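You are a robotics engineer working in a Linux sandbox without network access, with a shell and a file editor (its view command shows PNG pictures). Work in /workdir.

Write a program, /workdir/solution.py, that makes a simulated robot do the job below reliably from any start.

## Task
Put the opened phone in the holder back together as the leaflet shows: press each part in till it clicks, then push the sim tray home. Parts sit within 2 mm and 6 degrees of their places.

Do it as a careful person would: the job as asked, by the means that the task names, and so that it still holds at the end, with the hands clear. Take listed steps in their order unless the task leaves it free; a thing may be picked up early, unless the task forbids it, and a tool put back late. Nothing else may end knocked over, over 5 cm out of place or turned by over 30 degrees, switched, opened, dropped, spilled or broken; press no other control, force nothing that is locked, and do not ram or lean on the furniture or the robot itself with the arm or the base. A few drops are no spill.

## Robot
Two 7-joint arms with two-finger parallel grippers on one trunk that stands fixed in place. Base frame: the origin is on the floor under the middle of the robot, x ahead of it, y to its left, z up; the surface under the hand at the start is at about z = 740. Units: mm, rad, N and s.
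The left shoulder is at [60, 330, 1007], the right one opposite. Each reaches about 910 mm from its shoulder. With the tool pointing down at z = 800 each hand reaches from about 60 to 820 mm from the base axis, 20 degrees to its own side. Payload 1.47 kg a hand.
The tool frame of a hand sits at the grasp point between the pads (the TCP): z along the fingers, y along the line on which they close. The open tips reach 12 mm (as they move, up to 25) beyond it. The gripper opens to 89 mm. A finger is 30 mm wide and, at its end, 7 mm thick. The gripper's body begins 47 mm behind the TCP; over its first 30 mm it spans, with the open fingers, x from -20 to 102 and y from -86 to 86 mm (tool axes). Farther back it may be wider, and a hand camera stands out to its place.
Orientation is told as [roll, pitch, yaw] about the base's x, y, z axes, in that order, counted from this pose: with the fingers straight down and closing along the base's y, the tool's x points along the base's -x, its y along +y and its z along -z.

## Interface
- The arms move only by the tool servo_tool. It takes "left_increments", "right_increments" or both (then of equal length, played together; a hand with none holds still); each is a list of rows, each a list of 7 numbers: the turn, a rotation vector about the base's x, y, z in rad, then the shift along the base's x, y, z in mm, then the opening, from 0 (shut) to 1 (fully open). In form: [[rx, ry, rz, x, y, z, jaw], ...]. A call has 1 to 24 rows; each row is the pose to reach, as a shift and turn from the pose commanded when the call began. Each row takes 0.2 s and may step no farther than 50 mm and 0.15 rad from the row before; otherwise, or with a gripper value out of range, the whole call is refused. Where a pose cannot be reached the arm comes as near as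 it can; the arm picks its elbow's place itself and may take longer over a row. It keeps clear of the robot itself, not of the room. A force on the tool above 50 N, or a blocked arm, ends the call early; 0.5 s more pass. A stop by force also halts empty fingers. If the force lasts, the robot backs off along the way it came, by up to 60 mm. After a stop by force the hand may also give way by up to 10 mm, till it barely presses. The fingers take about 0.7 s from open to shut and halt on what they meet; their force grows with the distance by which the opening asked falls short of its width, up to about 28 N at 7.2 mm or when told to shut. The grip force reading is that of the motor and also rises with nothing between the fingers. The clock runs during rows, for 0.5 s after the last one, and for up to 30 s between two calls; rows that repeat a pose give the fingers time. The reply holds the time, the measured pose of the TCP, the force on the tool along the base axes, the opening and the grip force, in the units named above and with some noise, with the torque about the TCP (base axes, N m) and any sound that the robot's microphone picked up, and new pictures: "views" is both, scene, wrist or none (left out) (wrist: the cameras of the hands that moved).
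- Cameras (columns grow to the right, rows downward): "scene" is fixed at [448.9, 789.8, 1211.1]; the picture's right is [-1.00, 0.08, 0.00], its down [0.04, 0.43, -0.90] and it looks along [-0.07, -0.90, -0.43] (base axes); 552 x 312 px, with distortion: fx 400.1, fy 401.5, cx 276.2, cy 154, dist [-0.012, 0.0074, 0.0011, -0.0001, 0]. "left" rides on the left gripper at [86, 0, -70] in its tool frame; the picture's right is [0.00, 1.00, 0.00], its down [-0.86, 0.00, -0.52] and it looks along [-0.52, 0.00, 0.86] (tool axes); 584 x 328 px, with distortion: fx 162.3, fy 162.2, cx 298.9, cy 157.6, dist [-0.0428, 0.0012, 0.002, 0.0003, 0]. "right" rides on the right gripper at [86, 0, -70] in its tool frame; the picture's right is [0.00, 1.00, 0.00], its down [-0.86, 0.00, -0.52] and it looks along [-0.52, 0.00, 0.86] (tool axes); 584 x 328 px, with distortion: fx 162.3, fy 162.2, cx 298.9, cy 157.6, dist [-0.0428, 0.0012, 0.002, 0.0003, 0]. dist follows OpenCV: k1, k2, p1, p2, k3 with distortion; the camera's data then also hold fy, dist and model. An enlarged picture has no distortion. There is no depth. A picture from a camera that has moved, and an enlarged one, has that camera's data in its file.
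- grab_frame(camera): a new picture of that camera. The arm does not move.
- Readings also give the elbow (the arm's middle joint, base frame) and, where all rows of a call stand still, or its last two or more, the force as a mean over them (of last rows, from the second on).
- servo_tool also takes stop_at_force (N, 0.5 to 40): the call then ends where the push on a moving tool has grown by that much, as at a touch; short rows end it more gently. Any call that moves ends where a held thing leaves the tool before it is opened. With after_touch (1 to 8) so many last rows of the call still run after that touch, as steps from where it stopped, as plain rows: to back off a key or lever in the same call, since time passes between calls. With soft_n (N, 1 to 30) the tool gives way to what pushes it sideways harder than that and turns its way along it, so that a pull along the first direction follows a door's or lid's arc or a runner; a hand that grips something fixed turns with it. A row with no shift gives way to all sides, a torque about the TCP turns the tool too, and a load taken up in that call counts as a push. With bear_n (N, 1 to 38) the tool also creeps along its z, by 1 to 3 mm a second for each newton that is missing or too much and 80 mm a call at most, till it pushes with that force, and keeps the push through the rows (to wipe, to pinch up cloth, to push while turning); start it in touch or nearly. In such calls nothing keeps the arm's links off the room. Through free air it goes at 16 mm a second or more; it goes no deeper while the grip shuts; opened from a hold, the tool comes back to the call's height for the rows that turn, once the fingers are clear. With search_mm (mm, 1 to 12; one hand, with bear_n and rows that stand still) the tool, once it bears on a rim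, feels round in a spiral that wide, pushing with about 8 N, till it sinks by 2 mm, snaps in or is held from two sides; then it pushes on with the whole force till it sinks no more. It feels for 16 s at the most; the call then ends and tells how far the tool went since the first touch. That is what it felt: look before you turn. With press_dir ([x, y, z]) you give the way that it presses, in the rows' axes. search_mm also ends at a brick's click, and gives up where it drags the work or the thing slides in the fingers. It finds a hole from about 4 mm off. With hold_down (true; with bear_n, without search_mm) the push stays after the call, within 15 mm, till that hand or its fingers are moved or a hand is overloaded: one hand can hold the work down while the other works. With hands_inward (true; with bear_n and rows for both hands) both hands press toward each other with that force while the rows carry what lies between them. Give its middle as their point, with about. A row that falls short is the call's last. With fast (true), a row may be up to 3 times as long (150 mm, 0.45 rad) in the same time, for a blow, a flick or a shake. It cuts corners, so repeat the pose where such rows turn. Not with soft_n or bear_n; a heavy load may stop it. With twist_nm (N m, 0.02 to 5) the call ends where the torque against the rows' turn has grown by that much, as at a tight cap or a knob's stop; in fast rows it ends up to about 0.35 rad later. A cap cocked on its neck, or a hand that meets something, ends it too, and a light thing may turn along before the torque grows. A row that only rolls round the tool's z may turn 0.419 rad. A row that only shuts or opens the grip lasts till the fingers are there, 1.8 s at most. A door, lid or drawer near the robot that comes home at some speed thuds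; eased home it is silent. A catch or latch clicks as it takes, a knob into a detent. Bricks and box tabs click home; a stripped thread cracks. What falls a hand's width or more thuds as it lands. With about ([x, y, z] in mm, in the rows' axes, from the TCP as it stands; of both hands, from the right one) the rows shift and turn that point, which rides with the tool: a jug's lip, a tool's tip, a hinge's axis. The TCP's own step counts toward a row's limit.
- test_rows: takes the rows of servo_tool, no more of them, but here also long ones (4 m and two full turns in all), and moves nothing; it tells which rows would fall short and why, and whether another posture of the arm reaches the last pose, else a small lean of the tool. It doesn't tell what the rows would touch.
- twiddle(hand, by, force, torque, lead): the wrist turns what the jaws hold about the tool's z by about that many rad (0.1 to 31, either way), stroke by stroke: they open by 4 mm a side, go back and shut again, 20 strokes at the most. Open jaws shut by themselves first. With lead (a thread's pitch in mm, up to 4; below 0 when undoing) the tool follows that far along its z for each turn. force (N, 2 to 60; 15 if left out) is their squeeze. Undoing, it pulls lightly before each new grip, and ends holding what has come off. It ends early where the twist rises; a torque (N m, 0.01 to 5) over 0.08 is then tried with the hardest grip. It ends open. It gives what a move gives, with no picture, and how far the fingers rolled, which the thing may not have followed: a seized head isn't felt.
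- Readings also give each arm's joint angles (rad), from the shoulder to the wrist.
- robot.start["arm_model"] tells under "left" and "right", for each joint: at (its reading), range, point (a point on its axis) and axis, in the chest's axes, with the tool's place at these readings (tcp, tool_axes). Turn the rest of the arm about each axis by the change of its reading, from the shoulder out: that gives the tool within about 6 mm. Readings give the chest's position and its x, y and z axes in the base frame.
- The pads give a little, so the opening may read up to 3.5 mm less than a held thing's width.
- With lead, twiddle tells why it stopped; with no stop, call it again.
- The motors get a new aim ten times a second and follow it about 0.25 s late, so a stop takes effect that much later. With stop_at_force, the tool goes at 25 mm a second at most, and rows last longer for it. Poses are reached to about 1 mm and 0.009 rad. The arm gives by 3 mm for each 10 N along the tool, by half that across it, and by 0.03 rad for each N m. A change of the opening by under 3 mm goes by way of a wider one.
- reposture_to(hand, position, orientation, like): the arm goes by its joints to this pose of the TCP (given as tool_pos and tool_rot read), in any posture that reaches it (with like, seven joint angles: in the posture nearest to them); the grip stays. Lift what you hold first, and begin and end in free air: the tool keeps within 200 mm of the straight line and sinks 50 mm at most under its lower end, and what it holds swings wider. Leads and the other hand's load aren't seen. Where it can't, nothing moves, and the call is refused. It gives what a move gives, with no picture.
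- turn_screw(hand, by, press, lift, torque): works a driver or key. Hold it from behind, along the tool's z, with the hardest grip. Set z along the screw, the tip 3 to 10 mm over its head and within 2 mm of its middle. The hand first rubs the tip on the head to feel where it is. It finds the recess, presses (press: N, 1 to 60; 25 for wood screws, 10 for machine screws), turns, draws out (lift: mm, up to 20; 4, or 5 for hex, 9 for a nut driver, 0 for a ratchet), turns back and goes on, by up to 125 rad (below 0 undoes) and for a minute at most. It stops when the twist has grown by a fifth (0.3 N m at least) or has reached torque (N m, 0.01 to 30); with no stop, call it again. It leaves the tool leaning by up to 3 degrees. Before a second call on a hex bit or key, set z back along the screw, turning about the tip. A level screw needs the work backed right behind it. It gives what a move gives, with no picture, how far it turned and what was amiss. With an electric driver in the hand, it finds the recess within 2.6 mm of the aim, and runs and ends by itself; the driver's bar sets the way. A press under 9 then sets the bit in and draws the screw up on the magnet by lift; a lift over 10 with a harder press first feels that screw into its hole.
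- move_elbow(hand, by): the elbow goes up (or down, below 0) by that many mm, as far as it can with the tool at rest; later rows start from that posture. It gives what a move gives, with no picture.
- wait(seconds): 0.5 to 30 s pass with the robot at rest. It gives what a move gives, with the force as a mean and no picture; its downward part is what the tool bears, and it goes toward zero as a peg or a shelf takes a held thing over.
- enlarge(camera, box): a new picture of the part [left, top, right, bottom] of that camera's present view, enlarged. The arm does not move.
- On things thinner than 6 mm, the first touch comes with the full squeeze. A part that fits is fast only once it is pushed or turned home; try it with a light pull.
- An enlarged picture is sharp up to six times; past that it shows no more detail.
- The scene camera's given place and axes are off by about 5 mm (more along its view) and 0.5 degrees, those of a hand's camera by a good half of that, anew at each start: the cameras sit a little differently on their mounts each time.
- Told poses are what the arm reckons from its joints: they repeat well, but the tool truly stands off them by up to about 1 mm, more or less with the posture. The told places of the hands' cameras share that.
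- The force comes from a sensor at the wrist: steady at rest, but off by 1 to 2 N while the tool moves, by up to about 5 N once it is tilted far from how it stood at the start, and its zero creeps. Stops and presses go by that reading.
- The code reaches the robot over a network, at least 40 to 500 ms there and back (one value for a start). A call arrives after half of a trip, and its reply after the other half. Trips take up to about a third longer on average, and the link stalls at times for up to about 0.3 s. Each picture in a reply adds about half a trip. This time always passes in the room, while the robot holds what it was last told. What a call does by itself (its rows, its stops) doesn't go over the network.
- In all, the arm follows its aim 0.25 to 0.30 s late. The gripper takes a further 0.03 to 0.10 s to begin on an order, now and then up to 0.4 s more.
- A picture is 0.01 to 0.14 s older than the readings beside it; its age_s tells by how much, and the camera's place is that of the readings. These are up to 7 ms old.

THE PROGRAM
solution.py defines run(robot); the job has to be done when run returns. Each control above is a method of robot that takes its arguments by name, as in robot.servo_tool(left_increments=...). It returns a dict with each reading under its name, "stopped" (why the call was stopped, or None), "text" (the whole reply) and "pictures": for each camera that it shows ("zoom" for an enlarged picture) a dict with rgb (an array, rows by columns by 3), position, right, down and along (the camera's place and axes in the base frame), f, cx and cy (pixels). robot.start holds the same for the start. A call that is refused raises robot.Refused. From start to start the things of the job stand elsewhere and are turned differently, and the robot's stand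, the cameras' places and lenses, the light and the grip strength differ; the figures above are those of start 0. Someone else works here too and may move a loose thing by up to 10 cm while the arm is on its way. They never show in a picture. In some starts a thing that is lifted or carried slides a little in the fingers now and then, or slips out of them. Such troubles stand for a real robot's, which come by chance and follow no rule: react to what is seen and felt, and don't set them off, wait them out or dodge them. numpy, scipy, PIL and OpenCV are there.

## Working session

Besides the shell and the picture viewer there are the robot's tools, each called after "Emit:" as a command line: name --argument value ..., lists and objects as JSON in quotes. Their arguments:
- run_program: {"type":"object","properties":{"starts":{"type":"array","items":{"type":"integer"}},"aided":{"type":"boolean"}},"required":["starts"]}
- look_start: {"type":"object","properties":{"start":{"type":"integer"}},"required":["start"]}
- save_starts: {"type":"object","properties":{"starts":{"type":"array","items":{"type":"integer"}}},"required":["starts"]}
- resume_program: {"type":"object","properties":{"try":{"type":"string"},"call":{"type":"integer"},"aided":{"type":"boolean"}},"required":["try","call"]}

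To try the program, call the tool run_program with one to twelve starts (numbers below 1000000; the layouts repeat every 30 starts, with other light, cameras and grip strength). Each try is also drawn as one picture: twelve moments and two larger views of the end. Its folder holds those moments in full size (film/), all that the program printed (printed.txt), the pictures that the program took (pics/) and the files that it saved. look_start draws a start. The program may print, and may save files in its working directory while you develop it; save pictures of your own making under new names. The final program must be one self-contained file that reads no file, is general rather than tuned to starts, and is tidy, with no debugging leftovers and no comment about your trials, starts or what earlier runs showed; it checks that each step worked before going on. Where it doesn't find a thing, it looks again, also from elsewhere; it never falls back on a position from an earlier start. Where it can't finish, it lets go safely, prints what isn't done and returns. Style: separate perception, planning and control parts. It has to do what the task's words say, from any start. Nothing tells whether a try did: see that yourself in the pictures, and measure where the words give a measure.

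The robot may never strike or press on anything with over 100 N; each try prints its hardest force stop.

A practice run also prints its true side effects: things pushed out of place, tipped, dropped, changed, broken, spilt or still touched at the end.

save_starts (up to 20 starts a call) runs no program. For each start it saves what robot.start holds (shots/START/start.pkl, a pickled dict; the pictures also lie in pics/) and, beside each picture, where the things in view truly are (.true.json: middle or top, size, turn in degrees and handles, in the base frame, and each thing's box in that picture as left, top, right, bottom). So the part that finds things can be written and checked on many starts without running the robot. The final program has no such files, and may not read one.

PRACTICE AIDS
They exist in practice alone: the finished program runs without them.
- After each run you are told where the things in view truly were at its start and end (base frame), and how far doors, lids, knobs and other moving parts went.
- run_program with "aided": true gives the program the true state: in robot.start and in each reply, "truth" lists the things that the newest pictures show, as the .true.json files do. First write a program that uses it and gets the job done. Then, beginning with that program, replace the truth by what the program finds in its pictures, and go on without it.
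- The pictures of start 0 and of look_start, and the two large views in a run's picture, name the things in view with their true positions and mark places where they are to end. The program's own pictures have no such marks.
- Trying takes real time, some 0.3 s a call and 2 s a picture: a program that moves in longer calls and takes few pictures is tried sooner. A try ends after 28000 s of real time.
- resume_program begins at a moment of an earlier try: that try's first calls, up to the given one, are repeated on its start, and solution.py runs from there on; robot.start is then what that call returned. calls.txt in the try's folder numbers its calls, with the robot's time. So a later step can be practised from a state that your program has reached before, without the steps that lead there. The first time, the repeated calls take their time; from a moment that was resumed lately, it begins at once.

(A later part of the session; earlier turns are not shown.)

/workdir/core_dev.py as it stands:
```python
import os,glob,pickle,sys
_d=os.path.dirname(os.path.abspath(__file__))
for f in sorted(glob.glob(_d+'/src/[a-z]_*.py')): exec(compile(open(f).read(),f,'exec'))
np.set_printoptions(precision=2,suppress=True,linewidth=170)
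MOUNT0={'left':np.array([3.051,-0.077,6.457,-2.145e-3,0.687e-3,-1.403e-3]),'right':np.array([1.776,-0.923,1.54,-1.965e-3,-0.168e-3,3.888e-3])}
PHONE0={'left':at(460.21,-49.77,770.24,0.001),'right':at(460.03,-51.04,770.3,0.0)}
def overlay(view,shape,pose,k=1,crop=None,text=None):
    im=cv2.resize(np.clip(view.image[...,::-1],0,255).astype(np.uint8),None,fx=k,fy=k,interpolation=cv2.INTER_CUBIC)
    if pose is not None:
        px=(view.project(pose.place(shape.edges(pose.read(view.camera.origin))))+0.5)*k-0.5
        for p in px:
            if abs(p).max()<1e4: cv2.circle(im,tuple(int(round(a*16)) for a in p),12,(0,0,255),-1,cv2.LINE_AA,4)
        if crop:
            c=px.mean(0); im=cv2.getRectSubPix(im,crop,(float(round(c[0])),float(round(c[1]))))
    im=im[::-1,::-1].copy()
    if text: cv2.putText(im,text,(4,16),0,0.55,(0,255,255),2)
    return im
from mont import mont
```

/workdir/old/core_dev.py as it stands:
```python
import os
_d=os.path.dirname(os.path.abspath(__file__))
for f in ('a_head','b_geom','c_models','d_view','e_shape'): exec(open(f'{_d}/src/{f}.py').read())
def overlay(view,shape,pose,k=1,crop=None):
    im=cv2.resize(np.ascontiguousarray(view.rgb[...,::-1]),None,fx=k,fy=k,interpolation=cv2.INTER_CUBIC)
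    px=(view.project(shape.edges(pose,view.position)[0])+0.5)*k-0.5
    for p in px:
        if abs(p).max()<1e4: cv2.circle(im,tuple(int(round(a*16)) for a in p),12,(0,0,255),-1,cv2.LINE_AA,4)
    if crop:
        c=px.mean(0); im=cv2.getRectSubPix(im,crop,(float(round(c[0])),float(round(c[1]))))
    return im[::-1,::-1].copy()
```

```bash
cd /workdir && cat src/d* src/e* src/f*
```

```text
# ---------------------------------------------------------------------------------------------------------------------
# Perception: pictures, shapes and how to match them
# ---------------------------------------------------------------------------------------------------------------------

class View:
    """A picture and its camera, whose x is the picture's right, y its down and z the way it looks.

    `mount` is the step from the told camera to the true one, `white` the colour that a grey thing has in the picture.
    """

    def __init__(self, picture, mount=np.zeros(6), white=np.ones(3)):
        left, _, right = np.linalg.svd(np.stack([picture[k] for k in ("right", "down", "along")], 1))
        self.told = Frame(picture["position"], left @ right)
        self.camera = self.told.nudged(mount)
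        self.focal = np.array([picture["f"], picture.get("fy", picture["f"])], float)
        self.centre = np.array([picture["cx"], picture["cy"]], float)
        self.dist = picture.get("dist")
        self.image = (picture["rgb"] / white).astype(np.float32)
        self.smooth = cv2.GaussianBlur(self.image, (0, 0), 0.8)
        self.size = np.array(self.image.shape[1::-1])

    def project(self, points, camera=None):
        local = (camera or self.camera).read(points)
        depth = np.maximum(local[..., 2], 1e-3)
        x, y = local[..., 0] / depth, local[..., 1] / depth
        if self.dist is not None:
            k1, k2, p1, p2, k3 = self.dist
            r2 = np.minimum(x * x + y * y, 6.0)
            radial = 1 + r2 * (k1 + r2 * (k2 + r2 * k3))
            x, y = (x * radial + 2 * p1 * x * y + p2 * (r2 + 2 * x * x),
                    y * radial + 2 * p2 * x * y + p1 * (r2 + 2 * y * y))
        return np.stack([x, y], -1) * self.focal + self.centre

    def inside(self, pixels, margin=0):
        return np.all((pixels >= margin) & (pixels <= self.size - 1 - margin), axis=-1)

    def sample(self, pixels, image=None):
        """The colours at a two-dimensional array of pixels."""
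        pixels = np.clip(pixels, -10, self.size + 10).astype(np.float32)
        return cv2.remap(self.smooth if image is None else image, pixels[..., 0], pixels[..., 1], cv2.INTER_CUBIC,
                         borderMode=cv2.BORDER_REPLICATE)

    def scale(self, point):
        """Pixels per mm at that point."""
        return self.focal[0] / max(self.camera.read(point)[2], 1.0)

    def plan(self, plane, count, cell):
        """The picture laid flat on a frame's xy plane, `count` cells to each side, and which of the cells it shows."""
        x, y = np.meshgrid(*[np.arange(-count, count + 1) * cell] * 2)
        pixels = self.project(plane.place(np.stack([x, y, 0 * x], -1)))
        image = cv2.GaussianBlur(self.image, (0, 0), max(0.35 * cell * self.scale(plane.origin), 0.3))
        return self.sample(pixels, image), self.inside(pixels)

    def covers(self, frame, half, points):
        """Which points are seen through a rectangle of that half size in a frame's xy plane."""
        lens, ends = frame.read(self.camera.origin), frame.read(points)
        return np.all(abs(lens[:2] + (ends - lens)[..., :2] * lens[2] / (lens[2] - ends[..., 2:])) < half, axis=-1)

    def slide(self, pose, z):
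        """The pose moved along the line of sight to the height z."""
        ray = pose.origin - self.camera.origin
        return pose.shifted(ray * (z - pose.origin[2]) / ray[2])


STEEP = 0.6  # the cosine of the tilt from which a face counts as steep


def tint(colours):
    """Colours without their brightness; dark ones count as nearly grey."""
    colours = np.asarray(colours, float)
    return (colours + 12) / (colours.sum(-1, keepdims=True) + 36)


def slab_at(slabs, points):
    """The uppermost slab at each point, or -1."""
    found = np.full(points.shape[:-1], -1)
    for i, s in enumerate(slabs):
        over = np.maximum(abs(points - [s.u, s.v]) - (np.array([s.length, s.width]) / 2 - s.corner), 0)
        found[np.hypot(over[..., 0], over[..., 1]) <= s.corner] = i
    return found


class Shape:
    """What a thing looks like: slabs with rounded corners, listed from the lowest up, and points along their edges."""

    def __init__(self, slabs):
        self.slabs = [Slab(*s) for s in slabs]
        self.body, self.plain = self.slabs[0], False
        colours = np.array([s.colour for s in self.slabs], float)
        tables = []
        for i, slab in enumerate(self.slabs):
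            points, normals = self.rim(slab, np.clip((slab.length + slab.width) / 30, 0.5, 2.5))
            inner, outer = (slab_at(self.slabs, points + side * normals) for side in (-0.2, 0.2))
            contrast = (colours[outer] - colours[i]) * (outer >= 0)[:, None]
            keep = (inner == i) & (outer < i) & ((outer < 0) | contrast.any(1))
            heights = np.tile([slab.bottom, slab.top], (len(points), 1))
            tables.append(np.column_stack([points, normals, heights, contrast])[keep])
        self.points, self.normals, self.heights, contrast = np.split(np.vstack(tables), [2, 4, 6], axis=1)
        self.contrast = contrast / np.maximum(np.linalg.norm(contrast, axis=1, keepdims=True), 1)
        self.radius, self.half = np.hypot(*self.points.T).max(), abs(self.points).max(0)
        spots = np.mgrid[-1:1:31j, -1:1:31j].reshape(2, -1).T * (self.half - 0.5)
        owner = slab_at(self.slabs, spots)
        self.spots = np.column_stack([spots, [self.slabs[i].top for i in owner]])[owner >= 0]
        self.tints = tint(colours[owner[owner >= 0]])

    @staticmethod
    def rim(slab, spacing):
        """Points along a slab's outline and the outward normals there; sharp corners are left out."""
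        half = np.array([slab.length, slab.width]) / 2 - slab.corner
        points, normals = [], []
        for quarter in range(4):
            normal = np.round(turn(quarter * QUARTER)[:2, 0])
            along = np.array([-normal[1], normal[0]])
            reach = abs(along) @ half
            count = int(round(2 * reach / spacing))
            for t in (np.arange(count) + 0.5) / max(count, 1) * 2 - 1:
                points.append(normal * (half + slab.corner) + along * t * max(reach - 0.2, 0))
                normals.append(normal)
            count = int(round(slab.corner * QUARTER / spacing)) if slab.corner > 0.9 else 0
            for angle in (quarter + (np.arange(count) + 0.5) / max(count, 1)) * QUARTER:
                normals.append(turn(angle)[:2, 0])
                points.append((normal + along) * half + slab.corner * normals[-1])
        return np.array(points) + [slab.u, slab.v], np.array(normals)

    @property
    def outline(self):
        return np.column_stack([self.points, self.heights[:, 1]])

    def only(self, test):
        """The shape cut down to the points that pass a test."""
        shape, keep = copy.copy(self), test(self.outline)
        shape.spots, shape.tints = self.spots[test(self.spots)], self.tints[test(self.spots)]
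        shape.points, shape.normals = self.points[keep], self.normals[keep]
        shape.heights, shape.contrast = self.heights[keep], self.contrast[keep]
        return shape

    def underside(self):
        """The shape seen from below, in its frame turned over about u. That face is plain, so its whole rim counts."""
        lowest = [s for s in self.slabs if s.bottom == self.body.bottom]
        back = Shape([s._replace(v=-s.v, bottom=-s.top, top=-s.bottom) for s in lowest])
        back.points, back.normals = np.tile(back.points, (2, 1)), np.tile(back.normals, (2, 1))
        back.contrast = np.tile(back.contrast, (2, 1))
        back.heights, back.plain = np.vstack([back.heights, back.heights[:, [1, 1]]]), True
        return back

    def edges(self, eye):
        """The edge points as seen from a point of the shape's frame: a slab's foot toward the eye, else its top."""
        facing = ((eye[:2] - self.points) * self.normals).sum(1) > 0
        return np.column_stack([self.points, np.where(facing, *self.heights.T)])

    def likeness(self, view, pose):
        """The share of the shape's top that has its colours in the picture.

        A steep face gets little light. A plain back may also be dark grey, and where it is steep it mirrors the ground.
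        """
        pixels, steep = view.project(pose.place(self.spots)), abs(pose.axes[2, 2]) < STEEP
        colours, shown = view.sample(pixels[None])[0], view.inside(pixels)
        alike = np.linalg.norm(tint(colours) - self.tints, axis=1) < (0.18 if steep else 0.1)
        dark = (np.linalg.norm(tint(colours) - tint(BLACK), axis=1) < 0.06) & (colours.mean(1) < 95)
        return (alike | (dark | steep) & self.plain)[shown].sum() / max(shown.sum(), 1)


class Trace:
    """The edges of a picture that lie within `reach` pixels of where a shape at a pose has its own."""

    def __init__(self, view, shape, pose, reach):
        points = shape.edges(pose.read(view.camera.origin))
        normals = np.column_stack([shape.normals, np.zeros(len(points))])
        pixels = view.project(pose.place(points))
        along = view.project(pose.place(points + 0.1 * np.cross([0, 0, 1], normals))) - pixels
        along /= np.maximum(np.linalg.norm(along, axis=1, keepdims=True), 1e-9)
        across = np.stack([-along[:, 1], along[:, 0]], 1)
        across *= np.sign(((view.project(pose.place(points + 0.1 * normals)) - pixels) * across).sum(1, keepdims=True))
        steps = np.arange(-reach - 1, reach + 1.01, 0.5)
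        lines = pixels[:, None] + steps[:, None] * across[:, None]
        profile = np.mean([view.sample(lines + side * along[:, None]) for side in (-1.2, 0, 1.2)], axis=0)
        change, steps = profile[:, 2:] - profile[:, :-2], steps[1:-1]
        strength = np.where(shape.contrast.any(1)[:, None], (change * shape.contrast[:, None]).sum(2),
                            np.linalg.norm(change, axis=2))
        middle = strength[:, 1:-1]
        peak = (middle >= strength[:, :-2]) & (middle > strength[:, 2:]) & (middle > 3)
        merit = np.sqrt(abs(middle)) * peak * np.exp(-0.5 * (steps[1:-1] / reach) ** 2)
        rows, edge = np.arange(len(pixels)), merit.argmax(1) + 1
        before, top, after = (strength[rows, edge + k] for k in (-1, 0, 1))
        offset = steps[edge] + np.clip((before - after) / np.minimum(before - 2 * top + after, -1e-6), -2, 2) / 4
        shown = view.inside(pixels, 3)
        found = shown & peak.any(1)
        self.view, self.points, self.across = view, points[found], across[found]
        self.pixels = (pixels + offset[:, None] * across)[found]
        self.expected = max(shown.sum(), len(points) / 3)

    def errors(self, pose, camera=None):
        return ((self.view.project(pose.place(self.points), camera) - self.pixels) * self.across).sum(1)


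Match = namedtuple("Match", "pose score colour")


def fit(views, shape, start, prior, freedom, reaches=(8, 5, 3, 3)):
    """Lay the shape's edges on those of the pictures, from the pose `start`.

    The pose is held to `prior` by the six spreads in `freedom`. The match tells the shares of edges and of colours
    that agree, in the picture where they are least.
    """
    def errors(step):
        pose = prior.nudged(step)
        return np.concatenate([trace.errors(pose) for trace in traces])

    step, freedom = prior.step_to(start), np.array(freedom, float)
    for reach in reaches:
        traces = [Trace(view, shape, prior.nudged(step), reach) for view in views]
        for _ in range(3):
            now = errors(step)
            slopes = np.stack([errors(step + d) - now for d in np.eye(6) * 1e-4], 1) * 1e4
            weights = 150 / traces[0].expected / (1 + (now / (reach / 5)) ** 2)
            step -= np.linalg.solve(slopes.T * weights @ slopes + np.diag(freedom ** -2),
                                    slopes.T * weights @ now + step / freedom ** 2)
    pose = prior.nudged(step)
    return Match(pose, min((abs(trace.errors(pose)) < 1).sum() / trace.expected for trace in traces),
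                 min(shape.likeness(view, pose) for view in views))


def best(matches):
    return max(matches, key=lambda match: match.score + match.colour / 2)


def convincing(match, score=0.6, colour=0.45):
    """Whether the edges and the colours agree; those of a steep face count for less."""
    return match.score > score and match.colour > (colour if abs(match.pose.axes[2, 2]) > STEEP else 0.35)


def search(view, shape, guess, radius, swing, count):
    """The likeliest poses of the shape within `radius` and `swing` of the guess, by how the edges run."""
    cell = max(shape.radius / 32, radius / 300, 0.3, 0.7 / view.scale(guess.origin))
    half, span = int(shape.radius / cell + 5 / cell) + 2, int(radius / cell) + 1
    level = shape.heights.mean()
    image, shown = view.plan(guess * at(z=level), span + half, cell)
    image = np.sqrt(np.maximum(image, 0))
    dx, dy = (cv2.Sobel(image, cv2.CV_32F, *order) / 8 for order in ((1, 0), (0, 1)))
    xx, xy, yy = (dx * dx).sum(2), (dx * dy).sum(2), (dy * dy).sum(2)
    grain = np.stack([xx - yy, 2 * xy], -1) * (shown / (xx + yy + 0.1))[..., None].astype(np.float32)
    yaws = np.linspace(-swing, swing, 2 * int(np.ceil(swing * shape.radius / cell / 2.2)) + 1)
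    scores = []
    for yaw in yaws:
        eye = (guess * at(yaw=yaw)).read(view.camera.origin)
        points = shape.edges(eye)
        points += (points - eye) * ((level - points[:, 2]) / (points[:, 2] - eye[2]))[:, None]
        column, row = np.clip(np.round((points @ turn(yaw).T)[:, :2] / cell).astype(int), -half, half).T + half
        angle = 2 * (np.arctan2(shape.normals[:, 1], shape.normals[:, 0]) + yaw)
        pattern = np.zeros((2 * half + 1, 2 * half + 1, 2), np.float32)
        np.add.at(pattern, (row, column), np.stack([np.cos(angle), np.sin(angle)], 1))
        scores.append(cv2.matchTemplate(grain, cv2.GaussianBlur(pattern, (0, 0), 0.7), cv2.TM_CCORR))
    scores, poses = np.array(scores), []
    for _ in range(count):
        index, row, column = np.unravel_index(scores.argmax(), scores.shape)
        poses.append(guess * at((column - span) * cell, (row - span) * cell, 0, yaws[index]))
        scores[abs(wrap(yaws - yaws[index])) < 0.5, max(row - 4, 0):row + 5, max(column - 4, 0):column + 5] = -np.inf
    return poses


SHAPES = {name: Shape(slabs) for name, slabs in LOOKS.items()}
LENSES = SHAPES["cover"].only(lambda points: points[:, 2] > 4)
OVER = at(roll=np.pi)

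LYING = (20, 20, 0.02, 1e-3, 1e-3, 0.5)  # spreads of a pose: flat, at a known height
FLAT = (5, 5, 5, 1e-3, 1e-3, 0.3)        # flat, at any height
LOOSE = (5, 5, 5, 0.3, 0.3, 0.3)         # lying anyhow
TILTS = (0.5, 0.95, 1.45)


def side_shown(view, shape, pose):
    """The side of a shape at a pose that the camera sees, and that side's frame in the shape's."""
    return (shape, at()) if pose.read(view.camera.origin)[2] > 0 else (shape.underside(), OVER)


def locate(view, shape, guess, radius, swing, freedom=LYING, count=3):
    """The best match of a shape within `radius` and `swing` of the guess."""
    shape, side = side_shown(view, shape, guess)
    guess, near = guess * side, swing < 1 and radius < 20
    match = best(fit([view], shape, start, guess if near else start, freedom)
                 for start in search(view, shape, guess, radius, swing, count))
    return match._replace(pose=match.pose * side)


def blots(view, earlier, shape, plane, radius, wanted):
    """The wanted points of a plane where something of the shape's colours has turned up since an earlier picture, or,
    with no such picture, stands out from its surroundings."""
    image, shown = view.plan(plane, radius, 1.0)
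    rows, columns = np.mgrid[-radius:radius + 1, -radius:radius + 1]
    shown &= wanted(plane.place(np.stack([columns, rows, 0 * rows], -1)))
    size = int(np.clip(min(shape.body.length, shape.body.width), 7, 30))
    if earlier:
        ground, known = earlier.plan(plane, radius, 1.0)
        shown &= known
        exposure = np.median((image / np.maximum(ground, 1))[shown & (image.max(2) < 225)], axis=0)
        ground = np.minimum(ground * exposure, image.max((0, 1)))
    else:
        ground = cv2.medianBlur(np.clip(image, 0, 255).astype(np.uint8), 4 * size + 1).astype(np.float32)
    now, ground, near = np.sqrt(abs(image)), np.sqrt(abs(ground)), np.ones((3, 3))
    change = np.maximum(np.maximum(now - cv2.dilate(ground, near), cv2.erode(ground, near) - now), 0)
    alike = np.min([np.linalg.norm(tint(image) - tint(s.colour), axis=2) for s in shape.slabs], axis=0) < 0.08
    sharp, was_sharp = (np.linalg.norm(cv2.morphologyEx(plan, cv2.MORPH_GRADIENT, near), axis=2)
                        for plan in (now, ground))
    outlined = cv2.dilate(sharp - cv2.dilate(was_sharp, near), np.ones((size, size))) > 1  # shadows have soft edges
    merit = np.minimum(np.linalg.norm(change, axis=2), 1.5) * alike * outlined * shown
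    merit = cv2.GaussianBlur(merit, (0, 0), size / 3)
    while merit.max() > 0.22:
        labels = cv2.connectedComponents((merit > merit.max() / 2).astype(np.uint8))[1]
        blot = labels == labels.flat[merit.argmax()]
        note("blot", merit.max(), plane.place([columns[blot].mean(), rows[blot].mean(), 0]))
        yield plane.place([columns[blot].mean(), rows[blot].mean(), 0])
        merit[cv2.dilate(blot.astype(np.uint8), np.ones((2 * size, 2 * size))) > 0] = 0


def has_changed(views, points):
    """Whether two pictures differ at most of these points, or do not show them."""
    pixels = [view.project(points) for view in views]
    before, after = (np.sqrt(abs(view.sample(where[None])[0]) / np.median(view.image))
                     for view, where in zip(views, pixels))
    return not views[0].inside(pixels[0]).all() or np.median(np.linalg.norm(after - before, axis=1)) > 0.075


def refit(views, shape, starts, reaches):
    """The best match from any of these poses: a flat one, unless a tilted one is clearly better."""
    flat = best(fit(views, shape, start.levelled(), start.levelled(), FLAT, reaches) for start in starts)
    loose = best(fit(views, shape, start, start, LOOSE, reaches) for start in (flat.pose, *starts))
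    return loose if loose.score > flat.score + 0.06 else flat


def crossing(views, first, second):
    """The second of two poses, each seen in one picture, moved to where the two lines of sight meet."""
    eyes = [view.camera.origin for view in views]
    rays = np.column_stack([first.origin - eyes[0], eyes[1] - second.origin])
    return Frame(eyes[1] - np.linalg.lstsq(rays, eyes[1] - eyes[0], rcond=None)[0][1] * rays[:, 1], second.axes)


def recognise(view, shape, point):
    """The best match of a shape that lies anyhow near a point."""
    radius, sight = 8 + 0.5 * shape.radius, (view.camera.origin - point) / np.linalg.norm(view.camera.origin - point)
    flat = refit([view], shape, search(view, shape, at(*point), radius, np.pi, 3), (8, 5, 3, 3))
    if flat.score > 0.85:
        return flat
    planes = [at(*point, yaw, tilt) for tilt in TILTS
              for yaw in np.linspace(0, 2 * np.pi, 1 + int(14 * np.sin(tilt)), False)]
    starts = [start for plane in planes if plane.axes[:, 2] @ sight > 0.3
              for start in search(view, shape, plane, radius, np.pi, 2)]
    tilted = best(fit([view], shape, start, start, LOOSE, (14, 8, 4)) for start in starts)
    tilted = fit([view], shape, tilted.pose, tilted.pose, LOOSE)
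    return tilted if tilted.score > flat.score + 0.06 else flat


def tray_overhang(view, phone):
    """How far the sim tray stands out of the phone, over the dark foot of the holder."""
    count, cell = 72, 0.25
    plan, _ = view.plan(phone * at(TRAY.seat.origin[0], -SIDE - 10, 0.7, np.pi), count, cell)
    green, aside = plan[..., 1], abs(np.arange(-count, count + 1)) * cell
    tray, beside = aside < 6, (aside > 10) & (aside < 14)
    dark = np.median(green[count - 20:count + 20, beside])
    extent = np.cumprod(green > 0.65 * dark + 0.35 * np.median(green[:12]), axis=0).sum(0) * cell
    return np.median(extent[tray]) - np.median(extent[beside])


def phone_with(parts):
    """The marks by which the phone is known while these parts are in it."""
    slabs = list(LOOKS["battery bed"])
    for part in (part for part in parts if part is not RIBBON):
        u, v, z = part.seat.origin
        foot = PHONE_BACK if part is COVER else None
        for s in SHAPES[part.name].slabs:
            slabs.append(s._replace(u=s.u + u, v=s.v + v, bottom=foot or max(s.bottom + z, WALL), top=s.top + z))
            foot = None
    return Shape(slabs)


def unhidden(points, eye, gap, held, half):
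    """Which points the eye sees past the fingers and a held thing of that half size, all in the hand's frame."""
    def meet(plane):
        lens, ends = plane.read(eye), plane.read(points)
        return (lens + (ends - lens) * (lens[2] / np.maximum(lens[2] - ends[:, 2:], 1)))[:, :2]

    x, y = meet(at(z=-tip_depth(gap))).T
    behind_fingers = (x > -18) & (abs(y) < gap / 2 + 20 + 0.5 * x)
    behind_thing = np.all(abs(meet(held)) < np.add(half, 5), axis=1)
    return (x > -102) & (x < 70) & (abs(y) < 150 + x / 2) & ~behind_fingers & ~behind_thing


def white_of(view):
    """The colour of the table in a picture, scaled to a mean of one."""
    plan, shown = view.plan(at(*view.camera.origin[:2], TABLE).shifted([120, 0, 0]), 60, 5)
    colours = plan[shown]
    pale = colours[colours.min(1) >= np.percentile(colours.min(1), 60)]
    white = np.median(pale, axis=0)
    return white / white.mean()


def calibrate(views, phone, floor):
    """The camera's mount and the phone's pose, from views of the battery bed at several yaws and its felt height."""
    bed, count = SHAPES["battery bed"], len(views)
    traces = [Trace(view, bed, locate(view, bed, phone, 16, 0.06, (9, 9, 9, .02, .02, .1)).pose, 3)
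              for view in views]

    def errors(x):
        mount, pose, slips = x[:6], at(x[6], x[7], floor, x[8]), x[9:].reshape(count, 3)
        seen = [t.errors(pose, t.view.told.nudged(mount).shifted(slip)) for t, slip in zip(traces, slips)]
        return np.concatenate([*seen, slips.ravel() / 0.15, mount[:3] / 8, mount[3:] / 0.005])

    x = np.concatenate([np.zeros(6), phone.origin[:2], [phone.yaw], np.zeros(3 * count)])
    x = least_squares(errors, x, x_scale="jac", loss="soft_l1").x
    result = least_squares(errors, x, x_scale="jac", loss="cauchy")
    x = result.x
    return x[:6], at(x[6], x[7], floor, x[8]), np.mean(abs(result.fun) < 1)
```

```bash
cd /workdir && cat part.sh dd.py lz.py devlib.py; ./part.sh 052_start477 battery | cut -c1-230; ./part.sh 052_start462 battery | cut -c1-230
```

```text
awk -v p="===== $2" 'index($0,p)==1{on=1;print;next} /^=====/{on=0} on' runs/$1/notes.txt | grep -v "${3:-^inspect\|^felt\|^before}" | sed 's/  */ /g; s/; the commanded pose is now the measured one//' | cut -c1-${4:-110}
# per part: drops, where found, retries, result
import glob,re,sys
for d in sorted(glob.glob(f'runs/{sys.argv[1]}*')):
    L=open(d+'/notes.txt',errors='ignore').read().splitlines(); print('##',d[5:]); rows=[]
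    for l in L:
        if l.startswith('====='): rows.append([l[6:].rsplit(' ',1)[0][:9],int(l.rsplit('/',1)[1][:-1]),[]])
        if not rows: continue
        r=rows[-1][2]
        if '* DROP' in l: r.append('D')
        elif '* STOOD' in l: r.append('STOOD')
        elif '* FLIPPED' in l: r.append('FLIP')
        elif 'left the tool' in l and r[-1:]!=['D']: r.append('slip')
        elif l.startswith('* found'): r.append('f'+re.search(r'tilt (\d+)',l)[1]+('!' if 'err' in l and max(map(abs,map(float,re.findall(r'-?\d+\.',l[l.index('err'):l.index('true')]))))>5 else ''))
        elif l.startswith('* pinch ') and 'short' not in l: r.append('p')
        elif l.startswith('* shoved'): r.append('sh')
        elif l.startswith('* dragged'): r.append('dr')
        elif l.startswith('* lay down'): r.append('lay')
        elif l.startswith('RETRY') and 'purpose' not in l and r[-1:]!=['slip']: r.append('<'+' '.join(l.split()[1:])[-16:]+'>')
        elif l.startswith('TROUBLE'): r.append('FAIL')
    for a,b in zip(rows,rows[1:]+[None]):
        if a[2] and (len(a[2])>3 or not b or '-v' in sys.argv): print(' ',a[0],b and b[1]-a[1],' '.join(a[2]))
    print('  easy:',sum(0<len(a[2])<=3 and a[2][0]=='D' for a in rows[:-1]))
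# lazy log access: L=Log('032_start0'); L[i] -> entry with view ; L.show(idx,cols,scale)
from core_dev import *
class Log:
    def __init__(s,run):
        d=sorted(glob.glob(f'runs/{run}') or glob.glob(f'runs/{run}*'))[-1]; s.f=open(d+'/log.pkl','rb'); ix=d+'/log.idx'
        if os.path.exists(ix): s.ix=pickle.load(open(ix,'rb')); return
        s.ix=[]
        while 1:
            p=s.f.tell()
            try: e=pickle.load(s.f)
            except EOFError: break
            s.ix.append((p,e['tag'],e['name']))
        pickle.dump(s.ix,open(ix,'wb'))
    def __getitem__(s,i):
        s.f.seek(s.ix[i][0]); e=pickle.load(s.f); o,a=e['camera']
        e['view']=View(dict(rgb=e['img'],position=o,right=a[:,0],down=a[:,1],along=a[:,2],f=e['focal'][0],fy=e['focal'][1],cx=e['centre'][0],cy=e['centre'][1],dist=e['dist']))
        for k in ('pose','guess'): e[k]=e[k] and Frame(*e[k])
        return e
    def show(s,idx,cols=3,scale=.6,fit=False):
        ims=[]
        for i in idx:
            e=s[i]; sh=SHAPES.get(e['name']); sh=sh.underside() if e.get('under') else sh
            ims.append(overlay(e['view'],sh,e['pose'] if fit and 'shown' not in e else None,text=f"{i} {e['tag']} {e['name']}"))
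        mont(ims,cols,'pics/a.png',scale=scale)
if __name__=='__main__': Log(sys.argv[1]).show([int(a) for a in sys.argv[4:] if a!='f'],int(sys.argv[2]),float(sys.argv[3]),'f' in sys.argv)
import pickle
np.set_printoptions(precision=2,suppress=True,linewidth=170)
LOG=[]
def note(*w):
    out=[]; view=[x for x in w if isinstance(x,View)]; m=[x for x in w if isinstance(x,Match)]; fr=[x for x in w if isinstance(x,Frame)]
    for x in w:
        if isinstance(x,Match):
            d=fr[0].step_to(x.pose)*[1,1,1,57.3,57.3,57.3] if fr else np.r_[x.pose.origin,np.degrees(x.pose.yaw)]
            out.append('%s s%.2f c%.2f'%(np.round(d,1),x.score,x.colour))
        elif isinstance(x,Frame):
            if not m: out.append(str(np.r_[x.origin,np.degrees(x.yaw)]))
        elif isinstance(x,(View,dict)): pass
        elif isinstance(x,(float,np.floating)): out.append('%.2f'%x)
        else: out.append(str(x))
    if view:
        v=view[0]; fz=lambda f:(f.origin,f.axes)
        LOG.append(dict(tag=w[0],name=w[1],img=np.clip(v.image,0,255).astype(np.uint8),camera=fz(v.camera),focal=v.focal,centre=v.centre,dist=v.dist,pose=fz(m[0].pose) if m else None,guess=fz(fr[0]) if fr else None))
        LOG[-1].update(*[x for x in w if isinstance(x,dict)])
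        with open('log.pkl','ab') as f: pickle.dump(LOG[-1],f)
        out.append('#%d'%(len(LOG)-1))
    print(*out)
RES=[]; _print=print; _f=open('notes.txt','w')
def print(*a): _print(*a,file=_f); _f.flush()
def summary(): _print('FAILED',[r for r in RES if 'True' not in r])
TRUE={'main board':'green main board','large camera':'large silver camera','small camera':'small gold camera','earpiece':'black earpiece','vibration motor':'motor','charging board':'blue charging board','loudspeaker':'grey loudspeaker','battery':'silver phone battery','ribbon':'orange ribbon link','shield':'black board shield','cover':'teal back cover','sim tray':'loaded sim tray'}
def truth_of(h,part):
    r=h.arm.robot.grab_frame(camera=h.arm.side)
    return [{k:t[k] for k in ('centre','yaw','tilt','foot_top_z','size')} for t in r.get('truth',[]) if TRUE[part.name] in t['name']]
import time as _time
_T0=_time.time(); LIMIT=900
class TimeUp(BaseException): pass
_order=Arm.order
def _guarded(s,*a,**k):
    if _time.time()-_T0>LIMIT: raise TimeUp
    return _order(s,*a,**k)
Arm.order=_guarded
===== battery 46/1285s
survey right mat [ 643.8 -188.6 739.8 -23.4] s1.00 c0.74
overview battery #142
grip 58.10 10.5 0
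* DROP 0.65 13
RETRY dropped on purpose
hunt battery #144
mat [ 0.3 -0.7 -0. 0. 0. 0. ] s0.99 c0.86
blot 1.22 [690.12 -43.2 748.81]
suspect battery [694.8 -39.1 743.3 -0.2] s0.98 c0.97 8.93 #145
confirm battery [-0.5 0.4 0.7 0.1 0.1 0.1] s0.99 c0.97 #146
confirm battery [ 0.6 -4.9 -2.4 0.7 1. -0. ] s0.99 c0.99 #147
* both battery [693.6 -39.2 745.4 0.1] s0.83 c0.97 5.56 9.44
* found [ 34.74 -90.03 7.68] tilt 9 err [-1. 0. -1.] true tilt 9 1331s
* pinch 26 48.68 [687.78 -43.11 769.47 175.83] to [646.28 50.48 770.01 0.06]
* pinch short by 1.00 slack 1.70
grip 58.10 15.8 49
approach battery [-2.9 -0.4 0.6 -0. 0.2 -0.3] s0.72 c0.96 [ 1.43 1.03 -0.88] #149
in hand battery [ 0. 0.1 0.1 -0.2 0.9 0.2] s0.81 c0.99 #150
down True [-0.42 0.46 -0. ] 6.15
down True [ 0.38 0.26 -0. ] 6.05
down True [-0.02 -0.44 -0. ] 6.05
down True [ 0.18 -0.14 -0. ] 6.23
approach battery [ 2.3 -1.1 0.2 0. -0. -0.8] s0.18 c0.52 [0.43 1.01 0.3 ] #151
in phone battery [-2.8 3.1 0.5 0. 2.3 -1.6] s0.97 c0.99 #152
 ! heard: snap
* dragged 4 [ 2.78 -3.07 -0. ] 1.63 [ 0.7 -1.1 -0.2] False
approach battery [ 2.4 -1.5 0.6 0. -0.1 -1.1] s0.24 c0.53 [0.43 0.99 0.29] #153
in phone battery [-2.9 3.2 0.6 -0.1 2.2 -1.6] s0.97 c0.99 #154
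press 3 2.01 0
===== battery 40/1445s
survey right mat [ 684.8 -329.5 740.6 -175.5] s0.99 c0.75
overview battery #176
grip 58.00 9.9 0
approach battery [-2.3 -0.8 0.2 -0.1 -0. 0.3] s0.45 c0.85 [0.34 0.72 0.05] #178
approach battery [ 0.2 -0. 1. -0. -0. -0.3] s0.44 c0.76 [0.29 0.68 0.04] #179
approach battery [-4.2 -0.1 1.3 0. 0.2 -0.2] s0.81 c0.87 [0.25 0.63 0.04] #180
in hand battery [ 0.4 -0.7 0.1 0.2 -0. 0. ] s0.85 c0.99 #181
down True [ 0.21 -0.53 -0. ] 7.27
down True [ 0.11 0.97 -0. ] 7.37
down True [-0.29 0.07 -0. ] 7.17
approach battery [ 0.1 -0.1 2.1 -0.1 0. 0.5] s0.64 c0.94 [-0.08 0.79 0.62] #182
in phone battery [-2. -0.2 -0.3 -0. -0.5 0.3] s0.89 c0.99 #183
 ! heard: snap
* dragged 4 [ 1.98 0.21 -0. ] 0.16 [-0.7 -0.3 2. ] False
approach battery [ 0.2 0.2 -0.3 -0. 0. 0.1] s0.66 c0.95 [-0.08 0.78 0.62] #184
in phone battery [-1.8 -0. -0.3 -0.1 0.5 -0.3] s0.83 c0.98 #185
press 3 -1.12 0
```

```bash
cd /workdir && for r in 052_start462 052_start477; do echo "#### $r"; grep -n "^=====\|^approach\|^phone\|shoved\|DROP\|pinch \|dragged\|RETRY\|   !\|lay down" runs/$r/notes.txt | sed 's/  */ /g; s/; the commanded pose is now the measured one//' | cut -c1-120 | awk '/battery/{c++} c<3' | tail -75; done
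```

```text
#### 052_start462
2:phone [660.05 -99.81 770.84 -0.02] [-0.45 0.69 -1.32 -3.27 -5.95 1.34] 1.00
4:phone [660.72 -99.38 770.21 0.18] [ 1.27 -1.73 -0.4 2.46 -1.75 2.26] 1.00
5:===== main board 71/55s
12:approach main board [ 0.1 -0.2 0.1 -0. 0. 0. ] s0.93 c1.00 [ 0.77 0.81 -0.37] #3
18:approach main board [-0.1 -0.5 -0.2 -0. 0. -0. ] s1.00 c1.00 [0.43 1.09 0.35] #5
20: ! heard: snap
22:===== large camera 152/124s
28:* DROP 0.34 -10
29:RETRY dropped on purpose
39:RETRY the fingers cannot get at it
50:RETRY the fingers cannot get at it
61:RETRY the fingers cannot get at it
76:RETRY the fingers cannot get at it
86:RETRY the fingers cannot get at it
96:RETRY the fingers cannot get at it
107:RETRY the fingers cannot get at it
117:* pinch 2 38.00 [ 732.21 69.89 773.16 -119.86] to None
119:* pinch short by 0.53 slack 2.10
121:RETRY there is no room to lay it down
131:RETRY the fingers cannot get at it
141:RETRY the fingers cannot get at it
151:RETRY the fingers cannot get at it
162:RETRY the fingers cannot get at it
172:RETRY the fingers cannot get at it
175:===== small camera 622/619s
181:approach small camera [-0.2 -0.2 0.2 -0. -0. 0.2] s0.85 c0.94 [ 0.8 1.14 -0.43] #83
187:approach small camera [ 0.5 0.4 0.1 0. -0.1 -0.2] s0.95 c0.95 [0.46 1.05 0.19] #85
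189: ! heard: snap
191:===== earpiece 697/699s
196:* pinch short by -0.07 slack 1.70
198:* lay down [660.21 79.78 762.35 -21.72] 90.00 90.00 hand [652.58 60.64 783.01 68.27] 26.97
201:RETRY stood on purpose
231:* pinch 59 63.00 [ 655.47 66.4 784.34 -109.95] to None
233:* pinch short by -0.47 slack 1.70
235:* lay down [637.88 76.03 744.17 0.19] 0.00 15.00 hand [637.86 59.8 767.88 90.28] 12.27
247:* pinch 20 48.00 [ 629.34 74.67 771.52 -178.09] to [ 732.54 -108.64 770.37 -179.81]
249:* pinch short by 0.48 slack 1.70
251:approach earpiece [-0.7 -0.4 -0.2 -0. -0. 0. ] s0.84 c0.96 [ 1.19 1.06 -0.81] #118
254:approach earpiece [ 0.5 0.3 -0.1 0. -0. -0. ] s0.93 c0.95 [0.56 1.09 0.04] #120
256: ! heard: snap
258:===== vibration motor 991/1024s
269:* DROP 0.43 5
270:RETRY dropped on purpose
282:* pinch 27 63.01 [597.22 46.11 764.67 160.53] to None
284:* pinch short by 0.54 slack 1.70
286: ! stopped in row 4 (left hand): the held thing left the tool [12.86 0.89 -5.93 0. 0. -0. ] 2.50 [ 0.51 0.9 0.12 2.1
287:RETRY it left the fingers
297:* pinch 27 63.01 [604.27 50.19 765.07 130.58] to None
299:* pinch short by 0.10 slack 1.70
301:* DROP 0.72 7
302:RETRY dropped on purpose
312:* pinch 103 48.00 [ 624.19 26.73 767.42 -136.6 ] to [ 595.28 -72.12 770.08 -179.8 ]
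314:* pinch short by 0.68 slack 1.70
316:approach vibration motor [-0.1 0.3 -0. -0. 0. -0. ] s0.87 c0.98 [ 1.63 1.03 -0.95] #147
320: ! heard: snap
322:===== charging board 1215/1225s
328:* DROP 0.87 -3
329:RETRY dropped on purpose
340:* pinch 12 48.00 [603.7 -18.71 771.49 96.36] to [595.3 -95.33 770.06 0.18]
342:* pinch short by 0.64 slack 3.40
344:approach charging board [ 0.1 0.2 0. 0. -0.1 0.1] s0.87 c0.97 [0.4 0.76 0.24] #159
348: ! heard: snap
350:===== loudspeaker 1320/1313s
356:* DROP 0.53 7
357:RETRY dropped on purpose
366:* pinch 47 48.00 [619.95 42.57 767.98 90.02] to [ 595.55 -123. 770.1 0.29]
368:* pinch short by 0.32 slack 2.15
370:approach loudspeaker [-0.2 -0.1 0.2 0.1 0. -0. ] s0.86 c0.96 [0.15 0.84 0.54] #170
377:* dragged 4 [ 0.53 -0.45 -0. ] 10.58 [0. 1.1 1.6] False
379: ! heard: snap
380:* dragged 4 [ 1.41 0.52 -0. ] 1.63 [-0.8 0.2 1. ] False
383:===== battery 40/1445s
390:approach battery [-2.3 -0.8 0.2 -0.1 -0. 0.3] s0.45 c0.85 [0.34 0.72 0.05] #178
#### 052_start477
71:===== large camera 328/311s
77:* DROP 0.11 -5
78:RETRY dropped on purpose
87:* pinch 50 48.00 [ 724.6 246.54 781.33 -110.99] to [725.89 76. 770.1 89.85]
89:* pinch short by 0.27 slack 2.10
91:approach large camera [-0.5 -0.6 -0.4 -0. 0.1 -0.1] s0.85 c0.98 [-0.35 1.19 0.86] #43
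94:approach large camera [0.3 0.5 0.1 0.1 0. 0. ] s0.93 c0.98 [0.08 1.11 0.65] #45
96: ! heard: snap
98:===== small camera 429/404s
104:approach small camera [-0.2 0.2 0.1 -0.1 -0.1 0.1] s0.76 c0.97 [0.19 1.03 0.36] #50
107:approach small camera [ 0.8 -0. 0.1 0.1 -0. -0.1] s0.93 c0.98 [0.09 1.05 0.58] #52
109: ! heard: snap
111:===== earpiece 482/456s
116:* pinch short by 0.34 slack 1.70
118:* lay down [711.73 202.7 762.45 -19.13] 90.01 90.01 hand [704.77 183.19 782.69 70.38] 26.91
121:RETRY stood on purpose
132:* pinch 44 63.00 [ 706.74 190.32 784.3 -109.24] to None
134:* pinch short by -0.52 slack 1.70
136:* lay down [753.92 322.76 754.42 -0.24] 0.00 12.00 hand [753.9 305.11 776.92 89.71] 15.19
148:* pinch 30 48.00 [ 745.69 322.5 781.36 -179.93] to [731.65 41.34 770.04 179.76]
150:* pinch short by 0.64 slack 1.70
152:approach earpiece [ 0.1 -0.2 0.1 -0. 0. -0.1] s0.77 c0.95 [ 0.79 0.77 -0.38] #67
157:approach earpiece [ 0. -0.1 0.2 0. -0. 0.1] s0.91 c0.96 [0.38 1.02 0.05] #69
159: ! heard: snap
161:===== vibration motor 656/621s
168:* DROP 0.16 7
169:RETRY dropped on purpose
179:* pinch 17 48.00 [599.84 243.91 771.22 130.32] to [594.97 78.63 770.36 -0.21]
181:* pinch short by 0.98 slack 1.70
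183:* DROP 0.35 -5
184:RETRY dropped on purpose
207:* pinch 28 48.01 [584.23 213.35 771.41 122.68] to [594.97 78.63 770.36 44.79]
209:* pinch short by 0.99 slack 1.70
211:approach vibration motor [ 0.1 -0.6 0.2 0.1 -0. -0.1] s0.87 c0.99 [0.23 0.43 0.21] #97
218: ! heard: snap
220:===== charging board 864/866s
226:* DROP 0.97 3
227:RETRY dropped on purpose
236:* pinch 20 48.37 [593.73 79.19 800.48 178.68] to [595.02 54.58 770.61 -0.27]
238:* pinch short by -0.15 slack 3.40
240:approach charging board [ 0.3 0.3 -0.4 0. 0. 0.1] s0.87 c0.98 [ 1.41 0.76 -0.76] #108
247: ! heard: snap
249:===== loudspeaker 976/977s
264:* pinch 20 56.01 [609.98 271.94 770.55 163.24] to None
266:* pinch short by -0.03 slack 2.15
268:* lay down [733.95 285.43 763.27 71.89] 90.01 90.01 hand [727.5 265.37 779.66 72.18] 31.76
269: ! None [-7.96 53.54 13.98 -0.33 0.42 0.87] 20.10 [-0.35 0.96 0.98 1.59 1.64 -0.93 -3.05]
271: ! None [ 4.43 18.86 -31.06 0. -0. 0. ] 20.10 [-0.38 1. 1.05 1.58 1.59 -0.98 -3.06]
272: ! None [-27.01 53.92 -17.15 -0.33 0.42 0.87] 20.10 [-0.38 1. 1.05 1.59 1.59 -0.98 -3.06]
273: ! None [ 1.33 53.92 28.63 -0.33 0.42 0.87] 20.10 [-0.38 1. 1.05 1.59 1.59 -0.98 -3.06]
274: ! None [ 1.33 53.92 28.63 -0.33 0.42 0.87] 20.10 [-0.38 1. 1.05 1.59 1.59 -0.98 -3.06]
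275: ! None [ 1.33 53.92 28.63 -0.33 0.42 0.87] 20.10 [-0.38 1. 1.05 1.59 1.59 -0.98 -3.06]
276:RETRY the arm does not get there
277:* lay down [733.95 285.43 763.27 71.89] 90.01 90.01 hand [727.5 265.37 779.66 72.18] 31.76
278: ! None [-6.01 53.92 16.77 -0.33 0.42 0.87] 20.10 [-0.38 1. 1.05 1.59 1.59 -0.98 -3.06]
280: ! None [ 4.51 17.94 -29.84 -0. 0. 0. ] 20.10 [-0.39 0.99 1.06 1.59 1.6 -0.98 -3.06]
281: ! None [-23.7 54.51 -13.44 -0.33 0.42 0.87] 20.10 [-0.39 0.99 1.06 1.59 1.6 -0.98 -3.06]
282: ! None [ 4.56 54.48 32.39 -0.33 0.42 0.87] 20.10 [-0.39 0.99 1.06 1.59 1.6 -0.98 -3.06]
283: ! None [ 4.64 54.51 32.34 -0.33 0.42 0.87] 20.10 [-0.39 0.99 1.06 1.59 1.6 -0.98 -3.06]
284: ! None [ 4.7 54.51 32.43 -0.33 0.42 0.87] 20.10 [-0.39 0.99 1.06 1.59 1.6 -0.98 -3.06]
285: ! None [ -12.01 111.12 -161.65 -0.45 -0.46 1.92] 88.90 [-0.39 1.02 1.07 1.59 1.56 -0.99 -3.06]
287: ! None [ 3.59 18.39 -30.74 -0. 0. -0. ] 88.90 [-0.38 0.99 1.04 1.58 1.6 -0.97 -3.07]
307:* pinch 7 63.01 [665.31 294.63 777.48 149.05] to None
309:* pinch short by 1.13 slack 2.15
311:* lay down [676.3 205.24 744.05 -0.17] 0.00 54.00 hand [656.32 205.25 772.61 0.01] 25.81
323:* pinch 27 48.00 [676.29 194.91 771.65 -90.2 ] to [595.22 27.05 770.25 -0.17]
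325:* pinch short by 0.75 slack 2.15
327:approach loudspeaker [-1. -0.2 0.3 0.2 -0. -0. ] s0.65 c0.97 [-0.34 0.76 0.76] #138
332: ! heard: snap
334:===== battery 46/1285s
341:* DROP 0.65 13
342:RETRY dropped on purpose
351:* pinch 26 48.68 [687.78 -43.11 769.47 175.83] to [646.28 50.48 770.01 0.06]
353:* pinch short by 1.00 slack 1.70
355:approach battery [-2.9 -0.4 0.6 -0. 0.2 -0.3] s0.72 c0.96 [ 1.43 1.03 -0.88] #149
```

```bash
cd /workdir && sed -n '323,334p' runs/052_start477/notes.txt | sed 's/  */ /g' | cut -c1-150; echo; sed -n '366,390p' runs/052_start462/notes.txt | sed 's/  */ /g' | cut -c1-150; ls runs/052_start462; head -c 1500 runs/052_start462/calls.txt; grep -c . runs/052_start462/calls.txt
```

```text
* pinch 27 48.00 [676.29 194.91 771.65 -90.2 ] to [595.22 27.05 770.25 -0.17]
before grip loudspeaker [-0.3 0.2 0. -0. 0. 0.1] s1.00 c1.00 #137
* pinch short by 0.75 slack 2.15
grip 17.90 10.5 48
approach loudspeaker [-1. -0.2 0.3 0.2 -0. -0. ] s0.65 c0.97 [-0.34 0.76 0.76] #138
in hand loudspeaker [-0.1 -0.3 -0.2 -0.6 0.6 -0.4] s0.87 c1.00 #139
down True [ 0.5 -0.18 -0. ] 4.63
down True [-0.2 0.22 -0. ] 7.43
in phone loudspeaker [-0.8 0.4 0.3 1.1 -0.7 0.7] s0.76 c1.00 #140
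 ! heard: snap
press 3 3.41 0
===== battery 46/1285s

* pinch 47 48.00 [619.95 42.57 767.98 90.02] to [ 595.55 -123. 770.1 0.29]
before grip loudspeaker [ 0. 0.1 -0. 0. 0. -0. ] s1.00 c1.00 #169
* pinch short by 0.32 slack 2.15
grip 18.00 9.7 48
approach loudspeaker [-0.2 -0.1 0.2 0.1 0. -0. ] s0.86 c0.96 [0.15 0.84 0.54] #170
in hand loudspeaker [-0.2 0.2 -0.4 -0.7 1.7 0.1] s0.76 c1.00 #171
down True [ 1.09 -0.27 -0. ] 5.58
down True [-0.81 0.03 -0. ] 5.54
down True [-0.41 0.43 -0. ] 5.34
down True [-0.11 -0.17 -0. ] 7.17
in phone loudspeaker [ -0.5 0.5 0.2 -0.9 -1.7 -10.6] s0.78 c1.00 #172
* dragged 4 [ 0.53 -0.45 -0. ] 10.58 [0. 1.1 1.6] False
in phone loudspeaker [-1.4 -0.5 0.1 0.3 -1.2 -1.6] s0.74 c1.00 #173
 ! heard: snap
* dragged 4 [ 1.41 0.52 -0. ] 1.63 [-0.8 0.2 1. ] False
in phone loudspeaker [-1.7 -0.5 0.2 0.3 -1.1 -0.9] s0.78 c1.00 #174
press 3 3.45 0
===== battery 40/1445s
survey right mat [ 684.8 -329.5 740.6 -175.5] s0.99 c0.75
inspect battery [ 1.2 -1.4 -0.5 -0. 0. 0. ] s1.00 c0.97 #175
felt 14.02 seen 13.72
overview battery #176
before grip battery [-0.4 0.1 -0. 0. -0.1 0.2] s0.91 c1.00 #177
grip 58.00 9.9 0
approach battery [-2.3 -0.8 0.2 -0.1 -0. 0.3] s0.45 c0.85 [0.34 0.72 0.05] #178
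calls.txt
film
film.png
log.idx
log.pkl
notes.txt
pics
printed.txt
solution.py
1 2.3 s reposture_to
2 3.5 s servo_tool
3 5.7 s reposture_to
4 6.9 s servo_tool
5 11.3 s servo_tool
6 11.4 s grab_frame
7 14.4 s servo_tool
8 14.4 s enlarge
9 19.5 s servo_tool
10 19.6 s enlarge
11 23.0 s servo_tool
12 24.0 s servo_tool
13 24.1 s enlarge
14 26.9 s servo_tool
15 27.0 s enlarge
16 29.5 s servo_tool
17 30.5 s servo_tool
18 31.7 s servo_tool
19 35.2 s servo_tool
20 36.3 s servo_tool
21 40.5 s servo_tool
22 45.3 s servo_tool
23 46.4 s servo_tool
24 46.4 s grab_frame
25 48.8 s servo_tool
26 48.8 s enlarge
27 53.9 s servo_tool
28 54.0 s enlarge
29 57.4 s servo_tool
30 57.5 s enlarge
31 60.7 s servo_tool
32 60.8 s enlarge
33 63.7 s servo_tool
34 64.7 s servo_tool
35 65.9 s servo_tool
36 69.1 s servo_tool
37 70.6 s servo_tool
38 71.8 s servo_tool
39 76.4 s servo_tool
40 76.5 s grab_frame
41 80.2 s servo_tool
42 81.2 s servo_tool
43 81.3 s enlarge
44 82.2 s servo_tool
45 84.4 s servo_tool
46 86.2 s servo_tool
47 87.4 s servo_tool
48 90.0 s servo_tool
49 91.0 s servo_tool
50 94.4 s servo_tool
51 94.5 s enlarge
52 98.1 s servo_tool
53 101.3 s servo_tool
54 103.2 s servo_tool
55 103.3 s enlarge
56 105.2 s servo_tool
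57 109.6 s servo_tool
58 111.0 s servo_tool
59 114.0 s servo_tool
60 114.1 s enlarge
61 116.6 s servo_tool
62 117.6 s servo_tool
63 117.6 s enlarge
64 118.8 s servo_tool
65 120.8 s servo_tool
66 121.8 s servo_tool
67 123.8 s servo_tool
68 124.8 s servo_tool
69 126.9 s servo_tool
70 127.9 s servo_tool
71 130.0 s servo_tool
72 131.0 s servo_tool
73 134.8 s servo1240
```

```bash
cd /workdir && for d in runs/052_* runs/050_* runs/049_*; do echo -n "${d#runs/} $(grep -m1 '^phone' $d/notes.txt | cut -c7-22) : "; ./part.sh ${d#runs/} loudspeaker | grep "^press\|down True" | tail -3 | cut -c1-40| tr '\n' '|'; ./part.sh ${d#runs/} battery | grep -m1 "^approach" | cut -c17-50; echo; done | grep -v "^$" | grep press
```

```text
052_start450 [460.39 -50.16 7 : down True [ 0.48 0.08 -0. ] 5.13|down True [ 0.38 0.08 -0. ] 5.03|press 3 0.01 0| [-0. 0.2 0.3 0. 0. 0.2] s0.77 c0.
052_start451 [ 611.03 -100.61 : down True [-0.44 -0.02 -0. ] 7.97|down True [ 0.56 0.08 -0. ] 8.37|press 3 0.06 0| [-0.6 -0.1 -0.1 -0.1 0. 0.1] s0.8
052_start453 [511.15 -50.72 7 : down True [ 0.12 0.38 -0. ] 5.32|press 3 0.03 0| [ 0.5 -0.2 0. -0. 0. 0.1] s0.68 c
052_start455 [510.73 -48.48 7 : down True [-0.64 0.39 -0. ] 5.69|down True [-0.04 -0.21 -0. ] 5.99|press 3 0.56 0| [ 0.2 -0.1 0.3 -0. -0. 0.2] s0.75
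052_start457 [609.76 -99.81 7 : down True [-0.43 -0.03 -0. ] 6.27|down True [ 0.27 0.17 -0. ] 5.92|press 3 -0.23 0| [-0.3 0.4 -0.5 -0.1 -0. 0. ] s0.8
052_start459 [ 559.95 -148.9  : down True [ 0.18 0.62 -0. ] 6.61|down True [ 0.08 -0.28 -0. ] 6.88|press 3 1.10 0| [ 0.6 -1. 0.4 -0.1 0. 0.7] s0.53 
052_start462 [660.05 -99.81 7 : down True [-0.41 0.43 -0. ] 5.34|down True [-0.11 -0.17 -0. ] 7.17|press 3 3.45 0| [-2.3 -0.8 0.2 -0.1 -0. 0.3] s0.4
052_start464 [510.08  49.99 7 : down True [-0.04 0.24 -0. ] 6.26|press 3 -0.00 0| [ 0.1 -0. -0.5 -0.1 -0. -0.2] s0.
052_start470 [461.05 -48.79 7 : down True [-0.32 0.06 -0. ] 4.84|press 3 0.77 0| [-0.5 -1. -0.1 -0.1 0.1 0.1] s0.7
052_start473 [ 610.35 -150.43 : down True [-0.33 0.07 -0. ] 5.38|press 3 0.32 0| [ 0.1 -0.2 -0.1 -0. 0. 0.1] s0.69
052_start477 [658.78  50.5  7 : down True [ 0.5 -0.18 -0. ] 4.63|down True [-0.2 0.22 -0. ] 7.43|press 3 3.41 0| [-2.9 -0.4 0.6 -0. 0.2 -0.3] s0.7
```

```bash
cd /workdir && python lz.py 052_start462 3 0.75 170 172 173 174 178 180
```

```text
(no output)
```

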